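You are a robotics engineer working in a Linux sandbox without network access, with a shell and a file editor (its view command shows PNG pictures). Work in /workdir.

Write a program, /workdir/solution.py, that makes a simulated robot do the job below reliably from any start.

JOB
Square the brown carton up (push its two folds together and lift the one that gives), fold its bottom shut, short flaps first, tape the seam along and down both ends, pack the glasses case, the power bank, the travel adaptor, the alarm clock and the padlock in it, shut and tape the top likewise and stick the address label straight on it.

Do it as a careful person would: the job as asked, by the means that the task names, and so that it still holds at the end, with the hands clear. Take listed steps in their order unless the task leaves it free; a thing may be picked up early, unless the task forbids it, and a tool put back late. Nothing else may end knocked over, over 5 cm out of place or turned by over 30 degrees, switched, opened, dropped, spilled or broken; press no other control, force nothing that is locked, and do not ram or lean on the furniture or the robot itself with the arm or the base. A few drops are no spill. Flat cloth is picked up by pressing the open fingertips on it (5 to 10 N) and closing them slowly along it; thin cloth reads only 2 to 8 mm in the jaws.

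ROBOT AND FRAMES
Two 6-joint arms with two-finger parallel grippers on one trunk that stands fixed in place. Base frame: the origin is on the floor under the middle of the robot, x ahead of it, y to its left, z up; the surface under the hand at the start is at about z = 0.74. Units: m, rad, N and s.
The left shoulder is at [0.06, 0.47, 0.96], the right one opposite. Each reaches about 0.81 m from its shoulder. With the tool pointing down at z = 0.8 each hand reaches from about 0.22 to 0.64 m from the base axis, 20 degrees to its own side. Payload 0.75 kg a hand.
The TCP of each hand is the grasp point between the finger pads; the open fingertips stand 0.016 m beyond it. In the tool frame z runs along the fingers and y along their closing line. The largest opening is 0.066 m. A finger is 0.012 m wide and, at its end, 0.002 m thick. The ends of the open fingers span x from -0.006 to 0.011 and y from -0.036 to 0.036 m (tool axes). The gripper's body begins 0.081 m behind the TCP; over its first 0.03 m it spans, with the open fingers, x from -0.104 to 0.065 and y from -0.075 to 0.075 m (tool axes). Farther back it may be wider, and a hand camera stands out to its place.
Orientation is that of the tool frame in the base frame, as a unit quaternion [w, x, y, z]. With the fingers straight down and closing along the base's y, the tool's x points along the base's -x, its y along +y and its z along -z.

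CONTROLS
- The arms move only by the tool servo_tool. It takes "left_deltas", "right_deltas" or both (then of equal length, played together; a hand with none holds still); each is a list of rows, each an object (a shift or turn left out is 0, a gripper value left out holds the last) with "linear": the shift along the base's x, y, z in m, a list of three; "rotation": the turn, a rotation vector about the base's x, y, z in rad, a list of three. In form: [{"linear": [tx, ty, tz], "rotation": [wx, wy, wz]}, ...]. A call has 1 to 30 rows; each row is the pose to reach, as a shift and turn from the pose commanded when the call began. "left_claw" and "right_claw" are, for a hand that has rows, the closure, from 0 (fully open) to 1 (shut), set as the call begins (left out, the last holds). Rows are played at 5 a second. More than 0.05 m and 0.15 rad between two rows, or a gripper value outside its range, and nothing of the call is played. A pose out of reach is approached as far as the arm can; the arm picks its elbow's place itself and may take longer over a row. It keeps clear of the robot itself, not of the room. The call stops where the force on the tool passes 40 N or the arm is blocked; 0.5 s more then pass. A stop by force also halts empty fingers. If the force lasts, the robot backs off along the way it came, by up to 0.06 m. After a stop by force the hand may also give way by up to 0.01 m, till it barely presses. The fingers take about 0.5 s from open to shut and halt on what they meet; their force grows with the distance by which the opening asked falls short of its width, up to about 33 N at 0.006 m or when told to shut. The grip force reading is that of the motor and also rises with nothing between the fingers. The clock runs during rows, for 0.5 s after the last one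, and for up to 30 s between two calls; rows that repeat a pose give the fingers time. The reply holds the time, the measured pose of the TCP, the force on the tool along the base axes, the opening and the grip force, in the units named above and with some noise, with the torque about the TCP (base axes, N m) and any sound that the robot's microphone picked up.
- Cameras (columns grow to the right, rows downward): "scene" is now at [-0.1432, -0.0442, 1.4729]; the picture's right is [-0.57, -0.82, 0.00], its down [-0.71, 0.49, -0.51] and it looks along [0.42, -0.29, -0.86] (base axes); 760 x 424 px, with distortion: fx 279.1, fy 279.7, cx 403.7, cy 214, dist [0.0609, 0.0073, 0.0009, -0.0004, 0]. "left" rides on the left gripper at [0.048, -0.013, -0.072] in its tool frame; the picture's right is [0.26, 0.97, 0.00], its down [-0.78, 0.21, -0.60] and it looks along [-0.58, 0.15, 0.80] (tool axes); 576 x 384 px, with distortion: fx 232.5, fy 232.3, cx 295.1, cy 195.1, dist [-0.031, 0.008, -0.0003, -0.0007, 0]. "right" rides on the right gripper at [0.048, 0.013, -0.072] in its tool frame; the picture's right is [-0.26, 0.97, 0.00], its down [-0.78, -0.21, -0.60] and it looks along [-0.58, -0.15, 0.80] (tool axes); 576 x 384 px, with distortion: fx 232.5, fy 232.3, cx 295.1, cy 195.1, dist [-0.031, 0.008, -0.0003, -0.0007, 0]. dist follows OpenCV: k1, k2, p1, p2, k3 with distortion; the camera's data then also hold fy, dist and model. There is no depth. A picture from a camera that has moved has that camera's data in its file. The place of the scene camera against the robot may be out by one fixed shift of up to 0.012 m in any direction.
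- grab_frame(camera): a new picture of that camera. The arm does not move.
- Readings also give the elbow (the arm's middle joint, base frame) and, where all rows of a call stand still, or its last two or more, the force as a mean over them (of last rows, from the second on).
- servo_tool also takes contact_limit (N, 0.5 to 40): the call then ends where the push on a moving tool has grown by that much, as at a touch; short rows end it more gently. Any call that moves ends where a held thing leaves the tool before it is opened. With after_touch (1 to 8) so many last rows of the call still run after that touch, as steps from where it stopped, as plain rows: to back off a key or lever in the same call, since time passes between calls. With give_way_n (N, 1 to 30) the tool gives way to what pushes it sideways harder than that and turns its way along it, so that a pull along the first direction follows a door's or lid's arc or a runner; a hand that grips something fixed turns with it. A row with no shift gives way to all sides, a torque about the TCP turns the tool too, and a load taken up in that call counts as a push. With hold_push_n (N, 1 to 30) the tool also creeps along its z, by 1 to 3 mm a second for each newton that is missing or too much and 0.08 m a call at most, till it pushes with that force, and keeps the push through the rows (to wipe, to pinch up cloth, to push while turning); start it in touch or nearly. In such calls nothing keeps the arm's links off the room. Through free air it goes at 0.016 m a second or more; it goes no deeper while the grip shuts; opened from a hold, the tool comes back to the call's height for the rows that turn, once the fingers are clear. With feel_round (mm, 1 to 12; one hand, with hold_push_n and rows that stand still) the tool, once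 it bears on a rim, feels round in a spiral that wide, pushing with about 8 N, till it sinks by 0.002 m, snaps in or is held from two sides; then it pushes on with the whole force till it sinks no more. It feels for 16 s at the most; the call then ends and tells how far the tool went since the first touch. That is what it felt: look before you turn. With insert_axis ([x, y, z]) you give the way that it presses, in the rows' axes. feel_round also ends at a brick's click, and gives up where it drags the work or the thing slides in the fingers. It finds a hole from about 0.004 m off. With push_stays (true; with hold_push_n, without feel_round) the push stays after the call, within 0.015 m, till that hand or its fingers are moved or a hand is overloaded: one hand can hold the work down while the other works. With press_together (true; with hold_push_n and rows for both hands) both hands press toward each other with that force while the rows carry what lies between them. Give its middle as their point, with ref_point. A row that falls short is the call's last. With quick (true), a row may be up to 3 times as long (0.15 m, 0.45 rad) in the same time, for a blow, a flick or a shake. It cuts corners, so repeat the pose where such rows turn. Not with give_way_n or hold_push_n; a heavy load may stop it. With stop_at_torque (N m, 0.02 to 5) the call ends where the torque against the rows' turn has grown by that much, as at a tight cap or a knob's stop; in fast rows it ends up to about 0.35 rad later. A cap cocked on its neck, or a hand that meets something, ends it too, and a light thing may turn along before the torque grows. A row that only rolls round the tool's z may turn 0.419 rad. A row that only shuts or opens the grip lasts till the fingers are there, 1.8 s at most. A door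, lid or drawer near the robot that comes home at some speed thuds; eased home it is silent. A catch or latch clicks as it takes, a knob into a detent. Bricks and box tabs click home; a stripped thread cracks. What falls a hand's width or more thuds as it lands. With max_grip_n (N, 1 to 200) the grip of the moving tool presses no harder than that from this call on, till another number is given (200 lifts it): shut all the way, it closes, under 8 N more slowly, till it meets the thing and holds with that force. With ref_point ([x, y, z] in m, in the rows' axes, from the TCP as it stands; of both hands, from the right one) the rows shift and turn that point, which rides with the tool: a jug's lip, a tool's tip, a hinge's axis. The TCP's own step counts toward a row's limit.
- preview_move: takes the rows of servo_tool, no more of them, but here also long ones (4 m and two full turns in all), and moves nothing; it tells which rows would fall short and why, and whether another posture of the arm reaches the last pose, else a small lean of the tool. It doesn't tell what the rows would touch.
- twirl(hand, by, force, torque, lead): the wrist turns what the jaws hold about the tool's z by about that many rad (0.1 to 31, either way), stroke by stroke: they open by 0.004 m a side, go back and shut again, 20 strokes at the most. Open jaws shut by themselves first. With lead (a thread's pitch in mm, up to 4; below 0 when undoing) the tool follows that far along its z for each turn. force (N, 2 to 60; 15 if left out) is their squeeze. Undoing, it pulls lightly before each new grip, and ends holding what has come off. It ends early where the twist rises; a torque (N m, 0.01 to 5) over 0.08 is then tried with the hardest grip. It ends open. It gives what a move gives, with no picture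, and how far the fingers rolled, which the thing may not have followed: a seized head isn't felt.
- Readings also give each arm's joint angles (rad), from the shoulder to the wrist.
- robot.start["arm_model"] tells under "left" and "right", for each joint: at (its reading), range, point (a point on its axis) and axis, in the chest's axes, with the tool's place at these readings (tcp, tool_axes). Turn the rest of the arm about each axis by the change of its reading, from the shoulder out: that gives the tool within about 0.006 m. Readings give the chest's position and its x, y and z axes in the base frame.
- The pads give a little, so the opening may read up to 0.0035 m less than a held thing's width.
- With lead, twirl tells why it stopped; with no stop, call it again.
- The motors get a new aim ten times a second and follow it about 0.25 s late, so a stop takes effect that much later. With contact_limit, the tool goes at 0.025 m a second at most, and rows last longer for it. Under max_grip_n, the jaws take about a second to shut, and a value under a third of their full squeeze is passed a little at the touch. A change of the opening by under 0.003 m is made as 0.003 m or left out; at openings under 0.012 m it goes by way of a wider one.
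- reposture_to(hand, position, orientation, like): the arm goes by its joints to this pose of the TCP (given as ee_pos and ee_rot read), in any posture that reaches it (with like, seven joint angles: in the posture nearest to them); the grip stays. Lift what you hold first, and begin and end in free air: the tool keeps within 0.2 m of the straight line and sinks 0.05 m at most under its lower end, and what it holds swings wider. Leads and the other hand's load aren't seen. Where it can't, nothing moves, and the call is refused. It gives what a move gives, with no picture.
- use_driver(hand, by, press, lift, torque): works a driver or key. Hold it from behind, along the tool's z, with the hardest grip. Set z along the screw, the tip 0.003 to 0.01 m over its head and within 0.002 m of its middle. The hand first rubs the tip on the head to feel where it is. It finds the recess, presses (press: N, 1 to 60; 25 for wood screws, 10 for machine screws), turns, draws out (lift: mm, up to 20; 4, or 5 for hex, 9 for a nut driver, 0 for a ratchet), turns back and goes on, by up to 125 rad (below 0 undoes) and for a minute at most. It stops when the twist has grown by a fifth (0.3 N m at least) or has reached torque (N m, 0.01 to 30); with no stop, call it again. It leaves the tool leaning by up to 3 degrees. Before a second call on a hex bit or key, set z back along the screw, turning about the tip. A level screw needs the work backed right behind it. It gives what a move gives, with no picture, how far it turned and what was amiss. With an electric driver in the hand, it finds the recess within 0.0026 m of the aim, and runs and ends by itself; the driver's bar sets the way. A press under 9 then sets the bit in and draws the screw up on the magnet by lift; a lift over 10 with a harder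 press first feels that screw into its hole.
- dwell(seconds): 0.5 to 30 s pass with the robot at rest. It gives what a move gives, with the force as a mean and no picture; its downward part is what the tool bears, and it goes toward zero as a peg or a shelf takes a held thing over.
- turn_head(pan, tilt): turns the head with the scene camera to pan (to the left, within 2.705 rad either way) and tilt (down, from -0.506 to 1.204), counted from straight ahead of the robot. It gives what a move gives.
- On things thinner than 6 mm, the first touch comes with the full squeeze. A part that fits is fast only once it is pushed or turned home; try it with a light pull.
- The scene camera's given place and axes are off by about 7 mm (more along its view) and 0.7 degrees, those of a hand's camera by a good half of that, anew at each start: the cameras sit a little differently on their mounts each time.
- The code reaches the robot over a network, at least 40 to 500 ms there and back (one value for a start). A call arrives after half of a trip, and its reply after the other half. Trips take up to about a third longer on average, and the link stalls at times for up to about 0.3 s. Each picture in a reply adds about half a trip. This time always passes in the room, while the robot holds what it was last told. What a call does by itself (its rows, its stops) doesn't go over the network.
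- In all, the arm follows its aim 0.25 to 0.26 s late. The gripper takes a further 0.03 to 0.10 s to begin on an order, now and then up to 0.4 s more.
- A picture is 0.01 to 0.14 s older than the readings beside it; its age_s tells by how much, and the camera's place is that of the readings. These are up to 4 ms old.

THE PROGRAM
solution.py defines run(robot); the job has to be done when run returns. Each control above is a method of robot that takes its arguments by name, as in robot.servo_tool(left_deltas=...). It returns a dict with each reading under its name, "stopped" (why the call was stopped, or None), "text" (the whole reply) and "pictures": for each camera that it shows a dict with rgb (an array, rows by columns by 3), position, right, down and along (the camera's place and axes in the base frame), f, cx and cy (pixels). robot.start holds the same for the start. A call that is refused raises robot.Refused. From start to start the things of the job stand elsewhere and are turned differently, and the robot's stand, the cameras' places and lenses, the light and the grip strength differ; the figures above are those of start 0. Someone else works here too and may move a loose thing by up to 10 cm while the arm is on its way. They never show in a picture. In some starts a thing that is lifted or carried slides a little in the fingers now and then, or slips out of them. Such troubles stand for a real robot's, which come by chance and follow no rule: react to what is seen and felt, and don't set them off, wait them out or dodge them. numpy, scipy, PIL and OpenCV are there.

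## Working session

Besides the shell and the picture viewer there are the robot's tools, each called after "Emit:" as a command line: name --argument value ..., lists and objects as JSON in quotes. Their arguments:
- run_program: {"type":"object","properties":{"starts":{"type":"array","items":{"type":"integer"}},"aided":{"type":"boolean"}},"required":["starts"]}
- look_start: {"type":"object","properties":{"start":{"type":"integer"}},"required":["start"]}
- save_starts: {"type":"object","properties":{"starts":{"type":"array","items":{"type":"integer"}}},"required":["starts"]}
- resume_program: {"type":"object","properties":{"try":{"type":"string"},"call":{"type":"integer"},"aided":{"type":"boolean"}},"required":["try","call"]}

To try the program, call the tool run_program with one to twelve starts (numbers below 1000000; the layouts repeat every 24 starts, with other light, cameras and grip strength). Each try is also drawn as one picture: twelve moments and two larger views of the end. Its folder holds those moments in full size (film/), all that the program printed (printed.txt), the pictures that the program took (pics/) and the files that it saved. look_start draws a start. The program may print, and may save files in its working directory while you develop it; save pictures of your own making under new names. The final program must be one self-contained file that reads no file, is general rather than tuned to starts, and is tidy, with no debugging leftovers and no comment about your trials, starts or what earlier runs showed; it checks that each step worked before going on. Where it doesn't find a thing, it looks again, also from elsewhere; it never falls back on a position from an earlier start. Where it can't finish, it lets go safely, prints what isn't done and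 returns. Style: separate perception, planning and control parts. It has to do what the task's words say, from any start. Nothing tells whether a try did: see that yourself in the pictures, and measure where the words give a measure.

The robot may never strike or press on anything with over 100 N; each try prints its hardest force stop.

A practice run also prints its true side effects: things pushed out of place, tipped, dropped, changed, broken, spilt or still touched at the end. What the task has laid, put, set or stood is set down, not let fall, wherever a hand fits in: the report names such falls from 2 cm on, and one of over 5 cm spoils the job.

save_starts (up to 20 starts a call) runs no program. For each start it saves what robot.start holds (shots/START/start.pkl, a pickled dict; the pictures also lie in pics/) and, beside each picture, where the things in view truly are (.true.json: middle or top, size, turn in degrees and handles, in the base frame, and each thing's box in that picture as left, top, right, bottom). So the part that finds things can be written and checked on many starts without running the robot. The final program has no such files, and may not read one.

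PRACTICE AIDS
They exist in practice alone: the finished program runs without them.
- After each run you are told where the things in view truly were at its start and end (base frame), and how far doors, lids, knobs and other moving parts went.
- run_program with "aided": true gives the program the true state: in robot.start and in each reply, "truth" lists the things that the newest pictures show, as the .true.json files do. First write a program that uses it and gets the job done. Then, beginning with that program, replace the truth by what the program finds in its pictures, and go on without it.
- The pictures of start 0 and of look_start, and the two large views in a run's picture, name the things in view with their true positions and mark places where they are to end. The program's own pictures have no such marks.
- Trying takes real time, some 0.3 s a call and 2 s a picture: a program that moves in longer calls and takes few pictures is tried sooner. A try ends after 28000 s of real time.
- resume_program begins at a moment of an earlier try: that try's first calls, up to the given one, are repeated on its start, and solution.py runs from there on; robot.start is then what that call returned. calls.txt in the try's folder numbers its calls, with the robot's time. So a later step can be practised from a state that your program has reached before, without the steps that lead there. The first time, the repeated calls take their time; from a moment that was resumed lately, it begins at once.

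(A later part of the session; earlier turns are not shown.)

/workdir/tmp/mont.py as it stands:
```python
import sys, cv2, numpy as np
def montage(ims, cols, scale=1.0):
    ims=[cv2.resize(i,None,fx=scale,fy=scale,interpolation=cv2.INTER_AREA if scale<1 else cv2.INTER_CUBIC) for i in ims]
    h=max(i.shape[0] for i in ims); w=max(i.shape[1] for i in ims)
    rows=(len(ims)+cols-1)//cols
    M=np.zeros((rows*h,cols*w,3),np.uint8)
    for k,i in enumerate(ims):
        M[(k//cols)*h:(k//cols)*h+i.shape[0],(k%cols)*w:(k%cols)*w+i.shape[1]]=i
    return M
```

View /workdir/tmp/m1.png

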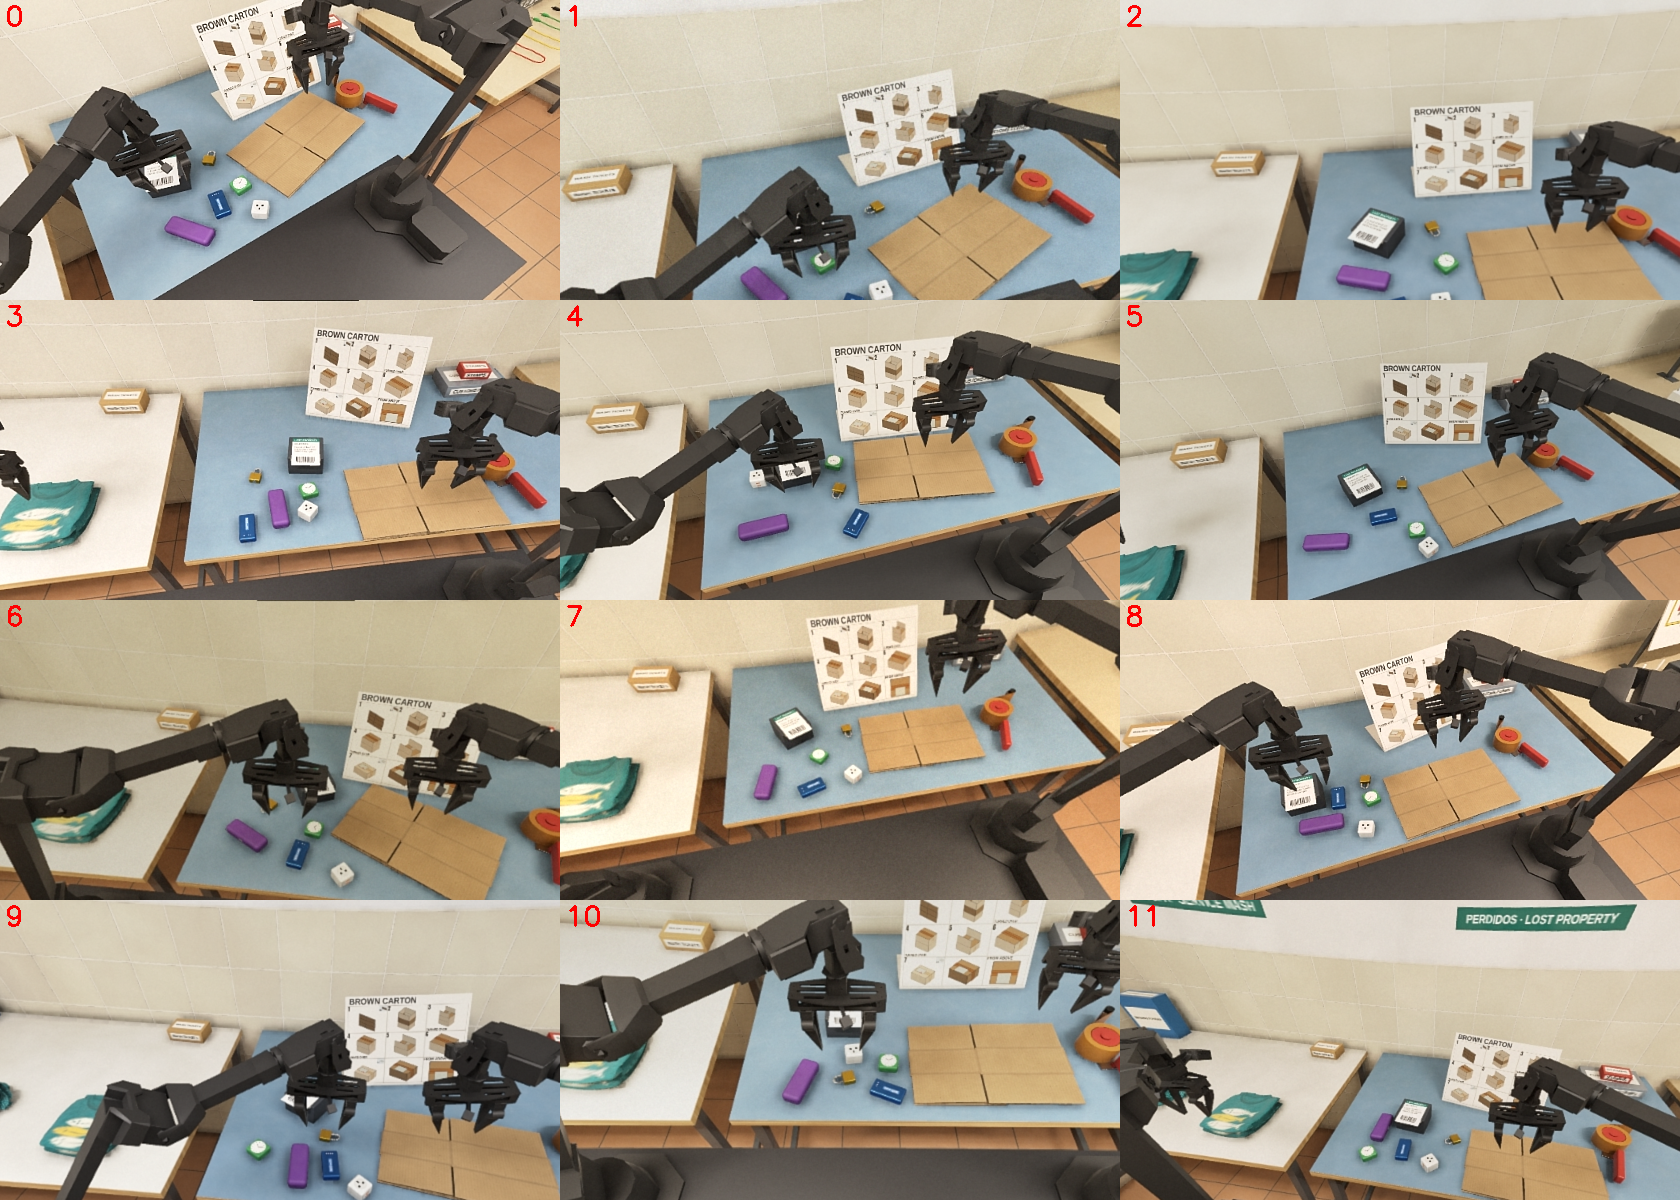

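View /workdir/tmp/m2.png

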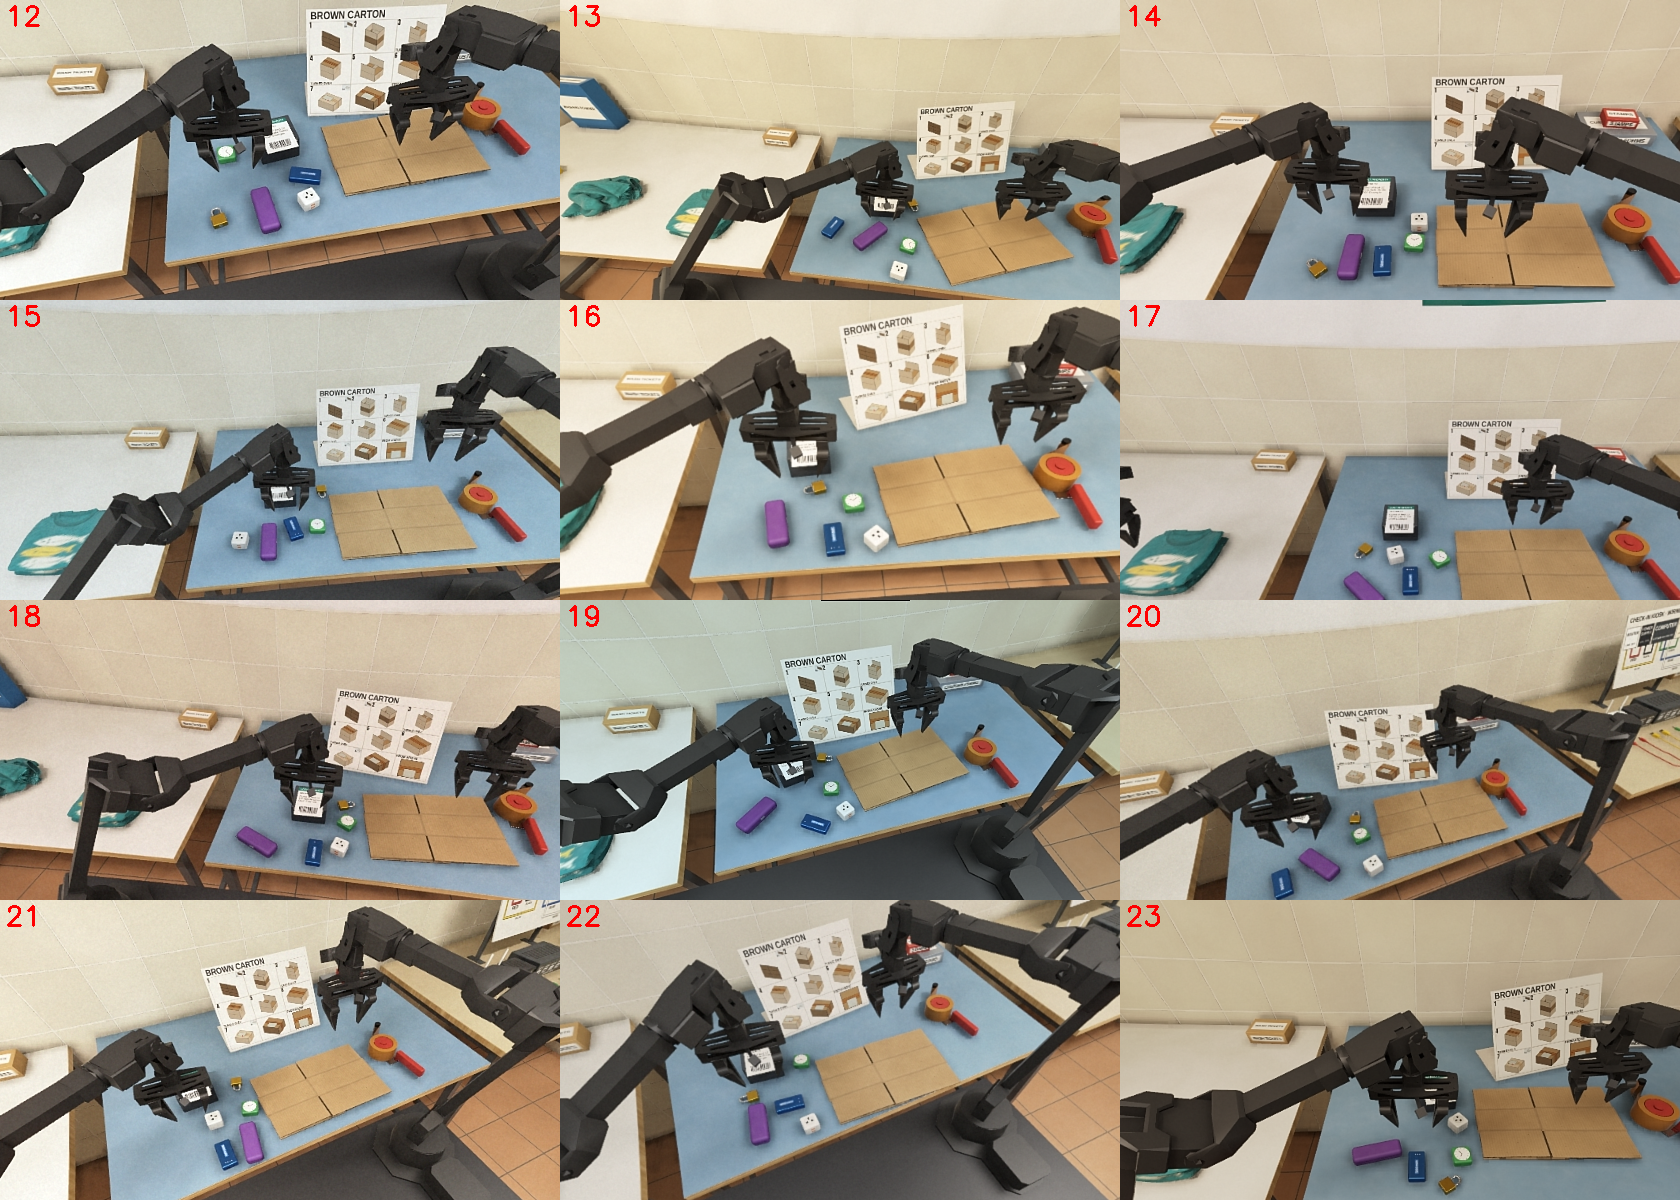

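```bash
cd /workdir; cat > solution.py <<'E'
import numpy as np, os, sys, time
from scipy.spatial.transform import Rotation as Rot
def q_of(R):
    x,y,z,w=Rot.from_matrix(R).as_quat(); return [w,x,y,z]
def frame(z,yhint):
    z=np.array(z,float); z/=np.linalg.norm(z); y=np.array(yhint,float); y-=z*(y@z); y/=np.linalg.norm(y)
    return np.column_stack([np.cross(y,z),y,z])
def run(robot):
    print(os.getcwd(), os.listdir('.'), sys.version, os.path.exists('/workdir/tmp/mont.py'))
    print([a for a in dir(robot) if not a.startswith('_')])
    for t in robot.start['truth']: print(t)
    def go(h,p,R):
        try:
            r=robot.reposture_to(hand=h,position=list(map(float,p)),orientation=list(map(float,q_of(R))))
            print(h,p,'->',r[h+'_ee_pos'],r[h+'_ee_rot'],r['clock'],r['stopped'])
        except robot.Refused as e: print('refused',p,e)
    def pic(c):
        r=robot.grab_frame(camera=c); 
        return r
    go('right',[0.55,-0.30,0.95],frame([0.6,0,-0.8],[0,1,0])); r=pic('right'); print(r['text']); print(r.keys())
    go('right',[0.62,-0.25,0.92],frame([0.8,0,-0.6],[0,1,0])); pic('right')
    go('right',[0.52,-0.70,0.90],frame([-0.3,0,-1],[0,1,0])); pic('right')
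    go('right',[0.48,-0.72,0.86],frame([0,0,-1],[0,1,0])); pic('right')
    go('left',[0.45,0.03,0.88],frame([0,0,-1],[0,1,0])); pic('left')
    r=robot.servo_tool(right_deltas=[{'linear':[0,0,0.03]},{'linear':[0,0,0.06]}]); print(r['text']); print(r['pictures'].keys())
    r=robot.turn_head(pan=-0.6,tilt=0.8); print(r['text']);print(r['pictures'].keys())
    r=robot.preview_move(right_deltas=[{'linear':[0.5,0,0.03]}]); print(r)
    for t in pic('scene')['truth']: print(t)
E
```

```text
(no output)
```

Emit:
run_program --starts '[15]' --aided true

```text
start 15: the program ran to its end; ended at 12 s after 14 calls; force stops 0; side effects: none; picture: runs/003_start15/film.png
truly, at the start (base frame, m): brown carton middle [0.447, -0.295, 0.742], turned -90.0 degrees; glasses case middle [0.387, 0.062, 0.757], turned -2.0 degrees; brown carton inside top [0.405, -0.295, 0.841], turned -90.0 degrees; power bank middle [0.436, -0.023, 0.751], turned -166.0 degrees; travel adaptor middle [0.398, 0.157, 0.759], turned -98.0 degrees; alarm clock middle [0.437, -0.108, 0.752], turned -95.0 degrees; padlock middle [0.608, -0.148, 0.749], turned 90.0 degrees; address label middle [0.58, 0.017, 0.815], turned -90.0 degrees; label feeder middle [0.598, 0.017, 0.777], turned -90.0 degrees; brown carton left bottom flap middle [0.353, -0.267, 0.749], turned to 0.0 degrees (shut 90.0, open 0.0); brown carton back bottom flap middle [0.349, -0.49, 0.752], turned to 0.0 degrees (shut 90.0, open 0.0); brown carton back wall middle [0.447, -0.49, 0.752], turned to 178.0 degrees (shut 90.0, open 0.0); brown carton left wall middle [0.447, -0.267, 0.749], turned to 2.0 degrees (shut 90.0, open 0.0); brown carton front bottom flap middle [0.349, -0.295, 0.742], turned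 to 0.0 degrees (shut 90.0, open 0.0); brown carton back top flap middle [0.544, -0.49, 0.752], turned to 0.0 degrees (shut 90.0, open 0.0); brown carton left top flap middle [0.541, -0.267, 0.749], turned to 0.0 degrees (shut 90.0, open 0.0)
truly, at the end (base frame, m): brown carton middle [0.447, -0.295, 0.742], turned -90.0 degrees; glasses case middle [0.387, 0.062, 0.757], turned -2.0 degrees; brown carton inside top [0.405, -0.295, 0.841], turned -90.0 degrees; power bank middle [0.436, -0.023, 0.751], turned -166.0 degrees; travel adaptor middle [0.398, 0.157, 0.759], turned -98.0 degrees; alarm clock middle [0.437, -0.108, 0.752], turned -95.0 degrees; padlock middle [0.608, -0.148, 0.749], turned 90.0 degrees; address label middle [0.58, 0.017, 0.815], turned -90.0 degrees; red tape gun middle [0.46, -0.72, 0.769], turned 5.0 degrees; label feeder middle [0.598, 0.017, 0.777], turned -90.0 degrees; brown carton right wall middle [0.447, -0.518, 0.745], turned to 2.0 degrees (shut 90.0, open 0.0); brown carton right top flap middle [0.541, -0.518, 0.745], turned to -0.0 degrees (shut 90.0, open 0.0); brown carton back wall middle [0.447, -0.49, 0.752], turned to 178.0 degrees (shut 90.0, open 0.0); brown carton back top flap middle [0.544, -0.49, 0.752], turned to 0.0 degrees (shut 90.0, open 0.0); brown carton back bottom flap middle [0.349, -0.49, 0.752], turned to 0.0 degrees (shut 90.0, open 0.0); brown carton left wall middle [0.447, -0.267, 0.749], turned to 2.0 degrees (shut 90.0, open 0.0)
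truly, parts that move: brown carton left bottom flap turns from 90 (shut) to 0 (open) degrees: 0 at the start, 0 to 0 on the way, 0 at the end; brown carton back bottom flap turns from 90 (shut) to 0 (open) degrees: 0 at the start, 0 to 0 on the way, 0 at the end; brown carton back wall turns from 90 (shut) to 0 (open) degrees: 178 at the start, 178 to 178 on the way, 178 at the end; brown carton left wall turns from 90 (shut) to 0 (open) degrees: 2 at the start, 2 to 2 on the way, 2 at the end; brown carton front bottom flap turns from 90 (shut) to 0 (open) degrees: 0 at the start, 0 to 0 on the way, 0 at the end; brown carton back top flap turns from 90 (shut) to 0 (open) degrees: 0 at the start, 0 to 0 on the way, 0 at the end; brown carton left top flap turns from 90 (shut) to 0 (open) degrees: 0 at the start, 0 to 0 on the way, 0 at the end; brown carton front top flap turns from 90 (shut) to 0 (open) degrees: 0 at the start, 0 to 0 on the way, 0 at the end
}
{'name': 'glasses case', 'centre': [0.387, 0.062, 0.757], 'size': [0.14, 0.052, 0.034], 'yaw': -2.0, 'tilt': 0, 'foot_top_z': [0.74, 0.774]}
{'name': 'brown carton inside', 'top': [0.405, -0.295, 0.841], 'size': [0.238, 0.183], 'yaw': -90.0}
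{'name': 'power bank', 'centre': [0.436, -0.023, 0.751], 'size': [0.092, 0.048, 0.022], 'yaw': -166.0, 'tilt': 0, 'foot_top_z': [0.74, 0.762]}
{'name': 'travel adaptor', 'centre': [0.398, 0.157, 0.759], 'size': [0.048, 0.048, 0.038], 'yaw': -98.0, 'tilt': 0, 'foot_top_z': [0.74, 0.778]}
{'name': 'alarm clock', 'centre': [0.437, -0.108, 0.752], 'size': [0.056, 0.054, 0.025], 'yaw': -95.0, 'tilt': 0, 'foot_top_z': [0.74, 0.765]}
{'name': 'padlock', 'centre': [0.608, -0.148, 0.749], 'size': [0.038, 0.064, 0.018], 'yaw': 90.0, 'tilt': 0, 'foot_top_z': [0.74, 0.758]}
{'name': 'address label', 'centre': [0.58, 0.017, 0.815], 'size': [0.092, 0.13, 0.0], 'yaw': -90.0, 'tilt': 0, 'foot_top_z': [0.815, 0.816]}
{'name': 'red tape gun', 'centre': [0.46, -0.72, 0.769], 'size': [0.307, 0.125, 0.058], 'yaw': 5.0, 'tilt': 0, 'foot_top_z': [0.74, 0.798], 'handles': [[0.369, -0.746, 0.769]]}
{'name': 'label feeder', 'centre': [0.598, 0.017, 0.777], 'size': [0.12, 0.118, 0.075], 'yaw': -90.0, 'tilt': 0, 'foot_top_z': [0.74, 0.815]}
{'name': 'brown carton right wall', 'centre': [0.447, -0.518, 0.745], 'moves': 'turns', 'axis': [-1.0, 0.0, 0.0], 'pivot': [0.447, -0.42, 0.743], 'now': 2.0, 'shut_open': [90.0, 0.0]}
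{'name': 'brown carton right top flap', 'centre': [0.541, -0.518, 0.745], 'handles': [[0.582, -0.518, 0.745]], 'moves': 'turns', 'axis': [0.0, -1.0, 0.03], 'pivot': [0.491, -0.518, 0.745], 'now': -0.0, 'shut_open': [90.0, 0.0]}
{'name': 'brown carton back wall', 'centre': [0.447, -0.49, 0.752], 'moves': 'turns', 'axis': [-1.0, 0.0, 0.0], 'pivot': [0.447, -0.615, 0.75], 'now': 178.0, 'shut_open': [90.0, 0.0]}
{'name': 'brown carton back top flap', 'centre': [0.544, -0.49, 0.752], 'handles': [[0.586, -0.49, 0.752]], 'moves': 'turns', 'axis': [0.0, 1.0, 0.0], 'pivot': [0.495, -0.49, 0.752], 'now': 0.0, 'shut_open': [90.0, 0.0]}
{'name': 'brown carton back bottom flap', 'centre': [0.349, -0.49, 0.752], 'handles': [[0.308, -0.531, 0.752]], 'moves': 'turns', 'axis': [0.0, -1.0, 0.0], 'pivot': [0.399, -0.49, 0.752], 'now': 0.0, 'shut_open': [90.0, 0.0]}
{'name': 'brown carton left wall', 'centre': [0.447, -0.267, 0.749], 'moves': 'turns', 'axis': [-1.0, 0.0, 0.0], 'pivot': [0.447, -0.365, 0.751], 'now': 2.0, 'shut_open': [90.0, 0.0]}
```

```bash
cd /workdir; ls -R runs/003_start15 | head -60; cat runs/003_start15/calls.txt; grep -v "^{'name" runs/003_start15/printed.txt | cut -c1-400
```

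```text
runs/003_start15:
calls.txt
film
film.png
pics
printed.txt
solution.py

runs/003_start15/film:
00_0s.png
01_0s.png
02_6s.png
03_6s.png
04_6s.png
05_12s.png
06_12s.png
07_12s.png
08_12s.png
09_12s.png
10_12s.png
11_12s.png

runs/003_start15/pics:
000_left.json
000_left.png
000_right.json
000_right.png
000_scene.json
000_scene.png
002_right.json
002_right.png
004_right.json
004_right.png
007_right.json
007_right.png
009_right.json
009_right.png
011_left.json
011_left.png
016_scene.json
016_scene.png
1 2.0 s reposture_to
2 2.1 s grab_frame
3 3.8 s reposture_to
4 4.0 s grab_frame
5 6.4 s reposture_to
6 6.5 s grab_frame
7 8.1 s reposture_to
8 8.3 s grab_frame
9 9.4 s reposture_to
10 9.5 s grab_frame
11 10.6 s servo_tool
12 12.1 s turn_head
13 12.2 s preview_move
14 12.3 s grab_frame
/workdir/runs/003_start15 ['.link', 'solution.py', 'printed.txt', 'pics'] 3.13.15 (main, Aug  5 2026, 12:25:43) [GCC 15.3.0] True
['Refused', 'start']
right [0.55, -0.3, 0.95] -> [0.5487, -0.3021, 0.946] [0.311, 0.001, 0.95, -0.002] 2.0 None
taken
dict_keys(['stopped', 'text', 'taken', 'truth', 'pictures'])
right [0.62, -0.25, 0.92] -> [0.6163, -0.2538, 0.9099] [0.438, 0.001, 0.899, -0.008] 3.8 None
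right [0.52, -0.7, 0.9] -> [0.5169, -0.7, 0.8926] [-0.153, 0.001, 0.988, -0.001] 6.4 None
right [0.48, -0.72, 0.86] -> [0.476, -0.7176, 0.8425] [-0.018, 0.001, 1.0, 0.008] 8.1 None
left [0.45, 0.03, 0.88] -> [0.4553, 0.0374, 0.8757] [-0.004, -0.01, 1.0, 0.005] 9.4 None
clock: 10.6
left_ee_pos: [0.4492, 0.0319, 0.8744]
left_ee_rot: [-0.004, -0.002, 1.0, 0.004]
left_wrist_force: [2.2, -2.3, 3.3]
left_ft_torque: [0.25, 0.14, 0.04]
left_opening: 0.0659
left_gripper_force: 0.0
left_joint angles: [0.845, 1.04, 0.0, 0.485, 0.0, 1.63, 0.846]
left_elbow: [0.2522, 0.2539, 1.06]
right_ee_pos: [0.4766, -0.7178, 0.8985]
right_ee_rot: [-0.018, 0.0, 1.0, 0.009]
right_wrist_force: [2.0, 0.4, -6.3]
right_ft_torque: [-0.21, -0.18, 0.02]
right_opening: 0.0659
right_gripper_force: 0.1
right_joint angles: [-0.534, 0.545, 0.0, 1.325, -0.005, 1.316, -0.532]
right_elbow: [0.237, -0.5748, 1.1861]
right joints allow a turn about the tool's z of: [3.491, -2.443]
chest position: [-0.0001, -0.0002, 0.9599]
chest axes: [[1.0, 0.0, 0.0], [0.0, 1.0, 0.0], [0.0, 0.0, 1.0]]
head pan, tilt: [-0.099, 0.853]
dict_keys([])
clock: 12.1
left_ee_pos: [0.4491, 0.0319, 0.874]
left_ee_rot: [-0.004, -0.002, 1.0, 0.005]
left_wrist_force: [0.3, -2.3, 4.0]
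left_ft_torque: [0.26, 0.13, 0.03]
left_opening: 0.0659
left_gripper_force: 0.1
left_joint angles: [0.845, 1.04, 0.0, 0.485, 0.0, 1.628, 0.846]
left_elbow: [0.2522, 0.2539, 1.06]
right_ee_pos: [0.4765, -0.7181, 0.8997]
right_ee_rot: [-0.018, 0.001, 1.0, 0.009]
right_wrist_force: [4.7, -2.7, -5.9]
right_ft_torque: [-0.23, -0.15, 0.0]
right_opening: 0.0659
right_gripper_force: 0.1
right_joint angles: [-0.536, 0.543, 0.0, 1.323, -0.005, 1.318, -0.532]
right_elbow: [0.237, -0.5748, 1.1861]
chest position: [-0.0001, -0.0002, 0.9599]
chest axes: [[1.0, 0.0, 0.0], [0.0, 1.0, 0.0], [0.0, 0.0, 1.0]]
head pan, tilt: [-0.602, 0.799]
dict_keys([])
{'stopped': None, 'text': 'right hand would fall short: row 1 (row 1: the arm is stretched; short by 0.395 m and 0.0 rad; no clear posture reaches the last pose from here)', 'right hand would fall short': 'row 1 (row 1: the arm is stretched; short by 0.395 m and 0.0 rad; no clear posture reaches the last pose from here)', 'truth': [{'name': 'brown carton', 'centre': [0.447, -0.295, 0.742], 'size':
```

View /workdir/runs/003_start15/film.png

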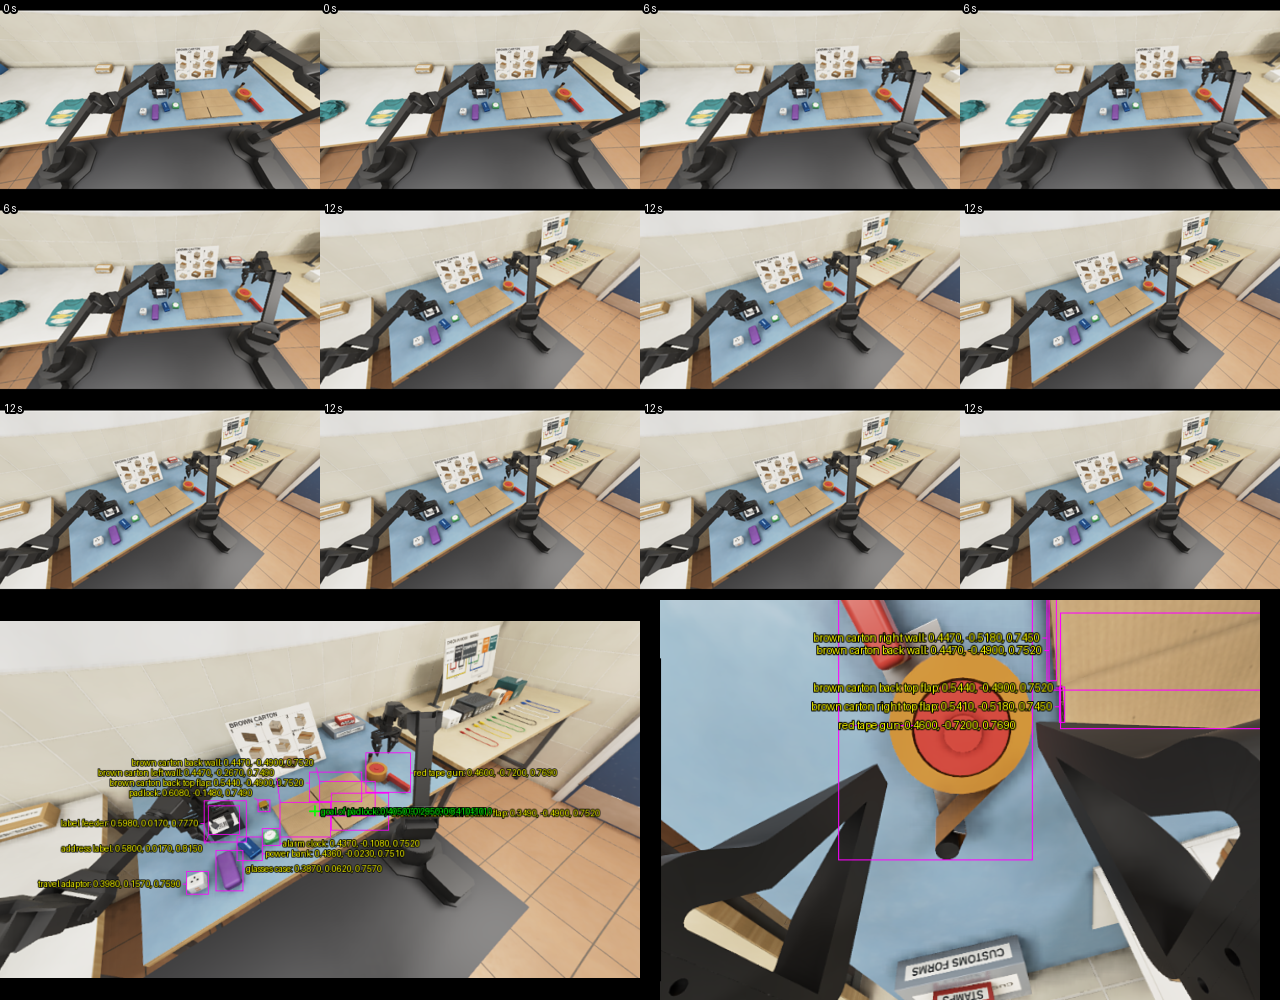

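```bash
cd /workdir; python3 - <<'E'
import sys; sys.path.insert(0,'tmp')
from mont import *
d='runs/003_start15/pics/'
a=[cv2.rotate(cv2.imread(d+f),cv2.ROTATE_180) for f in ['002_right.png','004_right.png','007_right.png','009_right.png']]
cv2.imwrite('tmp/m1.png',montage(a,2,1.5))
cv2.imwrite('tmp/m2.png',montage([cv2.rotate(cv2.imread(d+'011_left.png'),cv2.ROTATE_180)],1,2))
E
```

```text
(no output)
```

View /workdir/tmp/m1.png

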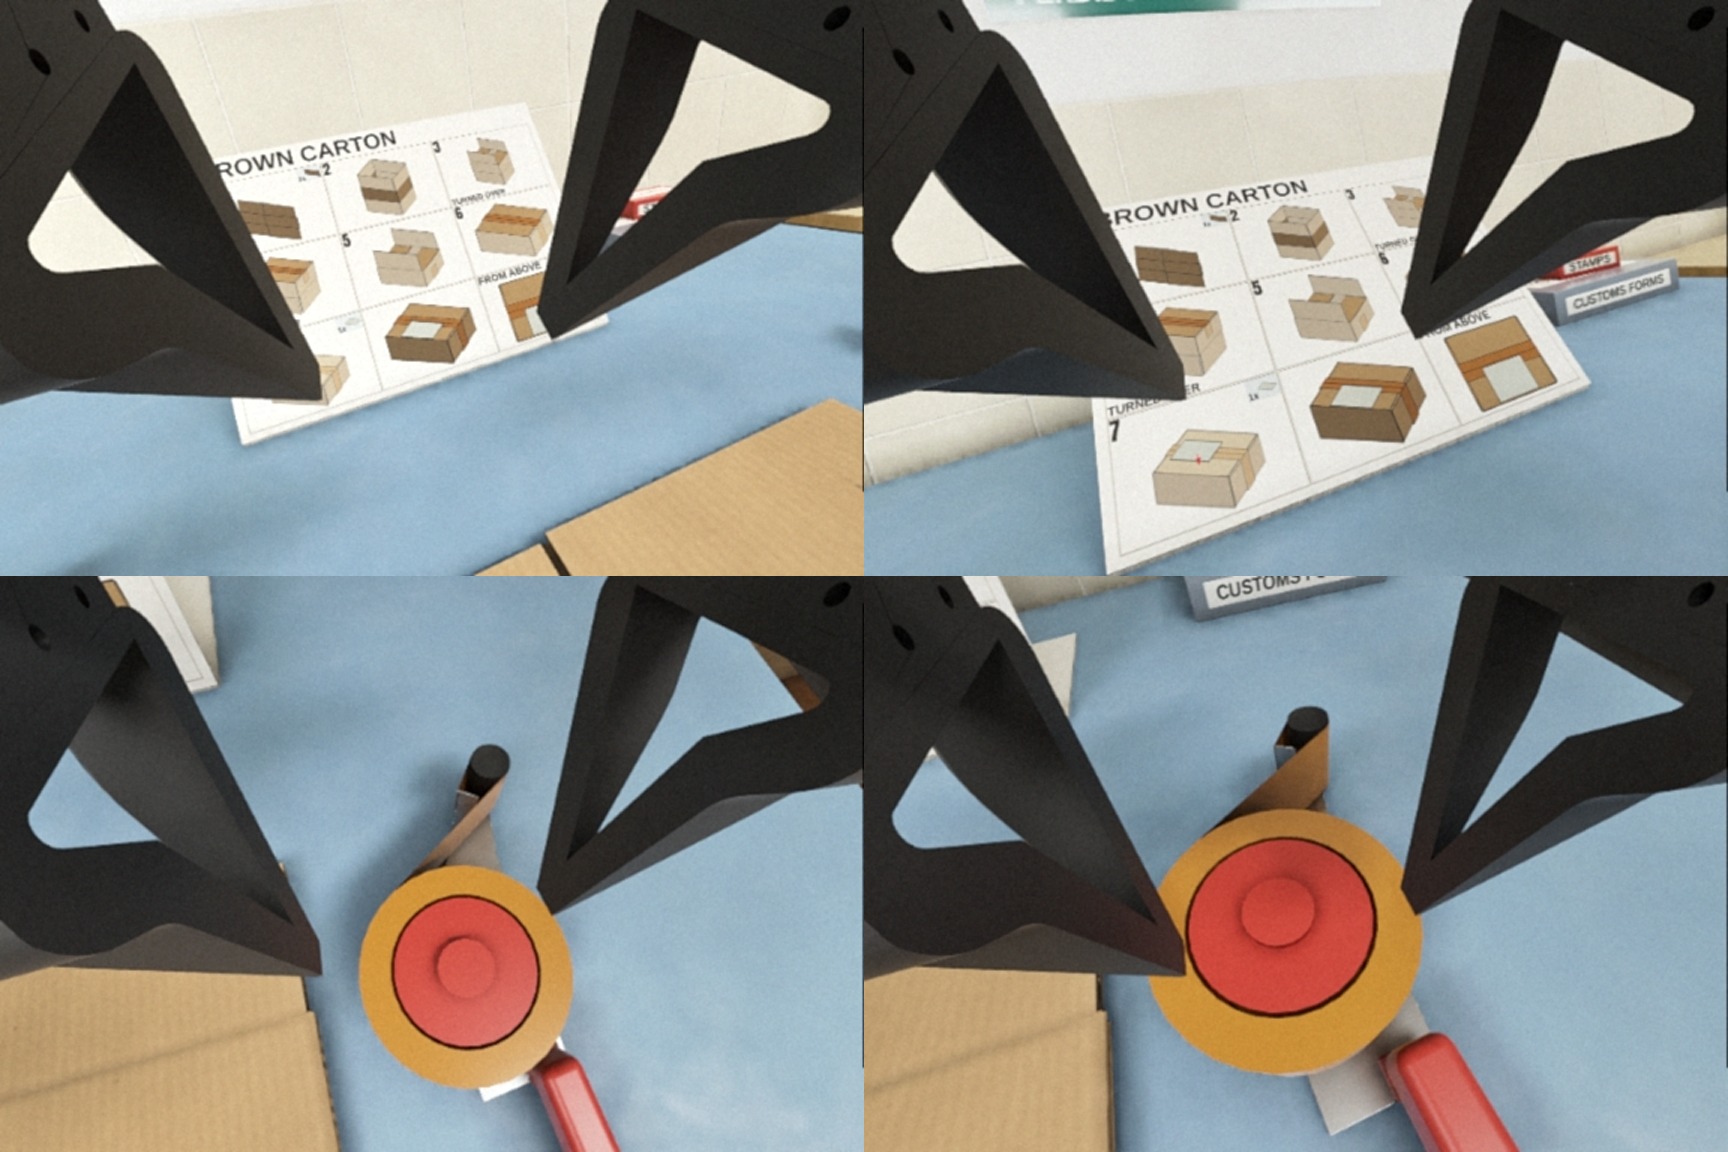

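View /workdir/tmp/m2.png

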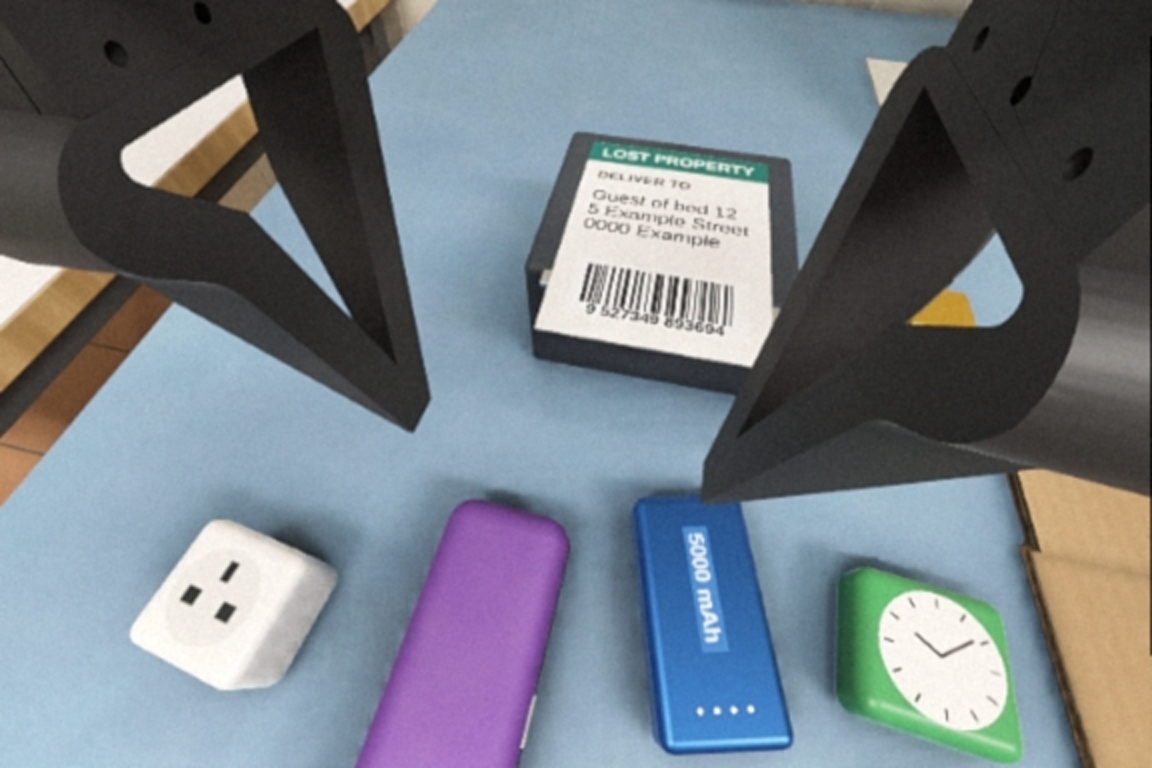

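```bash
cd /workdir; mkdir -p dev
python3 - <<'E'
import pickle, numpy as np
np.set_printoptions(precision=4,suppress=True)
from scipy.spatial.transform import Rotation as Rot
# recover the zero-pose geometry
for s in [0,2,6]:
  d=pickle.load(open(f'shots/{s}/start.pkl','rb'))
  for h in ['left','right']:
    m=d['arm_model'][h]
    P=np.array(m['point']);A=np.array(m['axis']);tcp=np.array(m['tcp']);R=np.array(m['tool_axes']).T
    q=np.array(m['at'])
    for i in range(7):
        if not A[i].any(): continue
        Q=Rot.from_rotvec(-A[i]/np.linalg.norm(A[i])*q[i]).as_matrix()
        for j in range(i+1,7):
            P[j]=P[i]+Q@(P[j]-P[i]);A[j]=Q@A[j]
        tcp=P[i]+Q@(tcp-P[i]);R=Q@R
    print(s,h,'\n',np.hstack([P,A]),tcp,'\n',R) if s==0 else print(tcp)
for s in range(24):
  d=pickle.load(open(f'shots/{s}/start.pkl','rb'))
  print(s,[(c,p['f'],p['cx'],p['cy'],p['rgb'].shape[:2],p['dist'][:2]) for c,p in d['pictures'].items() if c!='left'], d['pictures']['scene']['position'])
E
```

```text
0 left 
 [[ 0.06    0.47   -0.0481  0.      0.     -1.    ]
 [ 0.06    0.47    0.     -0.0001  1.      0.    ]
 [ 0.06    0.47    0.      0.      0.      0.    ]
 [ 0.1196  0.47    0.3    -0.0001  1.      0.    ]
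 [ 0.1196  0.4701  0.5    -0.0002 -0.     -1.    ]
 [ 0.1196  0.47    0.6    -0.0001  1.0001 -0.    ]
 [ 0.1196  0.47    0.7047 -0.0001 -0.     -1.    ]] [0.1196 0.47   0.7997] 
 [[ 1.      0.0007 -0.0006]
 [-0.0007  1.      0.    ]
 [ 0.0007  0.      1.    ]]
0 right 
 [[ 0.06   -0.47   -0.048   0.      0.      1.    ]
 [ 0.06   -0.47    0.     -0.0001  1.      0.    ]
 [ 0.06   -0.47    0.      0.      0.      0.    ]
 [ 0.1196 -0.47    0.3    -0.0001  1.     -0.    ]
 [ 0.1197 -0.47    0.5    -0.0001 -0.0001  1.    ]
 [ 0.1197 -0.47    0.6    -0.0001  1.      0.    ]
 [ 0.1197 -0.47    0.7047  0.      0.      1.    ]] [ 0.1196 -0.47    0.7997] 
 [[ 1.     -0.001  -0.0008]
 [ 0.001   1.      0.    ]
 [ 0.0008 -0.      1.    ]]
[0.1195 0.47   0.7998]
[ 0.1197 -0.4701  0.7997]
[0.1194 0.47   0.7997]
[ 0.1195 -0.4699  0.7997]
0 [('scene', 279.1, 403.7, 214.0, (424, 760), array([0.0609, 0.0073])), ('right', 232.5, 295.1, 195.1, (384, 576), array([-0.031,  0.008]))] [-0.1432 -0.0442  1.4729]
1 [('scene', 337.8, 403.7, 214.0, (424, 760), array([0.0609, 0.0073])), ('right', 232.5, 295.1, 195.1, (384, 576), array([-0.031,  0.008]))] [-0.1161 -0.0274  1.4937]
2 [('scene', 336.8, 403.7, 214.0, (424, 760), array([0.0609, 0.0073])), ('right', 232.5, 295.1, 195.1, (384, 576), array([-0.031,  0.008]))] [-0.1088 -0.0125  1.5007]
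3 [('scene', 293.5, 403.7, 214.0, (424, 760), array([0.0609, 0.0073])), ('right', 232.5, 295.1, 195.1, (384, 576), array([-0.031,  0.008]))] [-0.1214 -0.0099  1.4819]
4 [('scene', 282.3, 403.7, 214.0, (424, 760), array([0.0609, 0.0073])), ('right', 232.5, 295.1, 195.1, (384, 576), array([-0.031,  0.008]))] [-0.1276 -0.0221  1.4778]
5 [('scene', 262.3, 403.7, 214.0, (424, 760), array([0.0609, 0.0073])), ('right', 232.5, 295.1, 195.1, (384, 576), array([-0.031,  0.008]))] [-0.1254 -0.0266  1.4816]
6 [('scene', 292.5, 403.7, 214.0, (424, 760), array([0.0609, 0.0073])), ('right', 232.5, 295.1, 195.1, (384, 576), array([-0.031,  0.008]))] [-0.116   0.011   1.4891]
7 [('scene', 246.1, 403.7, 214.0, (424, 760), array([0.0609, 0.0073])), ('right', 232.5, 295.1, 195.1, (384, 576), array([-0.031,  0.008]))] [-0.1329 -0.0144  1.471 ]
8 [('scene', 247.3, 403.7, 214.0, (424, 760), array([0.0609, 0.0073])), ('right', 232.5, 295.1, 195.1, (384, 576), array([-0.031,  0.008]))] [-0.1287 -0.0259  1.4778]
9 [('scene', 324.6, 403.7, 214.0, (424, 760), array([0.0609, 0.0073])), ('right', 232.5, 295.1, 195.1, (384, 576), array([-0.031,  0.008]))] [-0.1116  0.0102  1.4953]
10 [('scene', 324.7, 403.7, 214.0, (424, 760), array([0.0609, 0.0073])), ('right', 232.5, 295.1, 195.1, (384, 576), array([-0.031,  0.008]))] [-0.127   0.0017  1.4753]
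11 [('scene', 261.2, 403.7, 214.0, (424, 760), array([0.0609, 0.0073])), ('right', 232.5, 295.1, 195.1, (384, 576), array([-0.031,  0.008]))] [-0.1094  0.0177  1.501 ]
12 [('scene', 328.8, 403.7, 214.0, (424, 760), array([0.0609, 0.0073])), ('right', 232.5, 295.1, 195.1, (384, 576), array([-0.031,  0.008]))] [-0.1257 -0.0157  1.4781]
13 [('scene', 244.6, 403.7, 214.0, (424, 760), array([0.0609, 0.0073])), ('right', 232.5, 295.1, 195.1, (384, 576), array([-0.031,  0.008]))] [-0.1161  0.0117  1.4889]
14 [('scene', 336.5, 403.7, 214.0, (424, 760), array([0.0609, 0.0073])), ('right', 232.5, 295.1, 195.1, (384, 576), array([-0.031,  0.008]))] [-0.1124  0.0005  1.4933]
15 [('scene', 263.8, 403.7, 214.0, (424, 760), array([0.0609, 0.0073])), ('right', 232.5, 295.1, 195.1, (384, 576), array([-0.031,  0.008]))] [-0.1162 -0.0091  1.4884]
16 [('scene', 340.3, 403.7, 214.0, (424, 760), array([0.0609, 0.0073])), ('right', 232.5, 295.1, 195.1, (384, 576), array([-0.031,  0.008]))] [-0.1193 -0.0068  1.4841]
17 [('scene', 298.3, 403.7, 214.0, (424, 760), array([0.0609, 0.0073])), ('right', 232.5, 295.1, 195.1, (384, 576), array([-0.031,  0.008]))] [-0.1086  0.0002  1.4995]
18 [('scene', 277.6, 403.7, 214.0, (424, 760), array([0.0609, 0.0073])), ('right', 232.5, 295.1, 195.1, (384, 576), array([-0.031,  0.008]))] [-0.1154  0.0111  1.4898]
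19 [('scene', 254.5, 403.7, 214.0, (424, 760), array([0.0609, 0.0073])), ('right', 232.5, 295.1, 195.1, (384, 576), array([-0.031,  0.008]))] [-0.1291 -0.0228  1.4764]
20 [('scene', 270.7, 403.7, 214.0, (424, 760), array([0.0609, 0.0073])), ('right', 232.5, 295.1, 195.1, (384, 576), array([-0.031,  0.008]))] [-0.1211 -0.0372  1.4917]
21 [('scene', 270.3, 403.7, 214.0, (424, 760), array([0.0609, 0.0073])), ('right', 232.5, 295.1, 195.1, (384, 576), array([-0.031,  0.008]))] [-0.13   -0.0381  1.4817]
22 [('scene', 268.5, 403.7, 214.0, (424, 760), array([0.0609, 0.0073])), ('right', 232.5, 295.1, 195.1, (384, 576), array([-0.031,  0.008]))] [-0.1358 -0.0354  1.4747]
23 [('scene', 306.7, 403.7, 214.0, (424, 760), array([0.0609, 0.0073])), ('right', 232.5, 295.1, 195.1, (384, 576), array([-0.031,  0.008]))] [-0.1142 -0.0012  1.4905]
```

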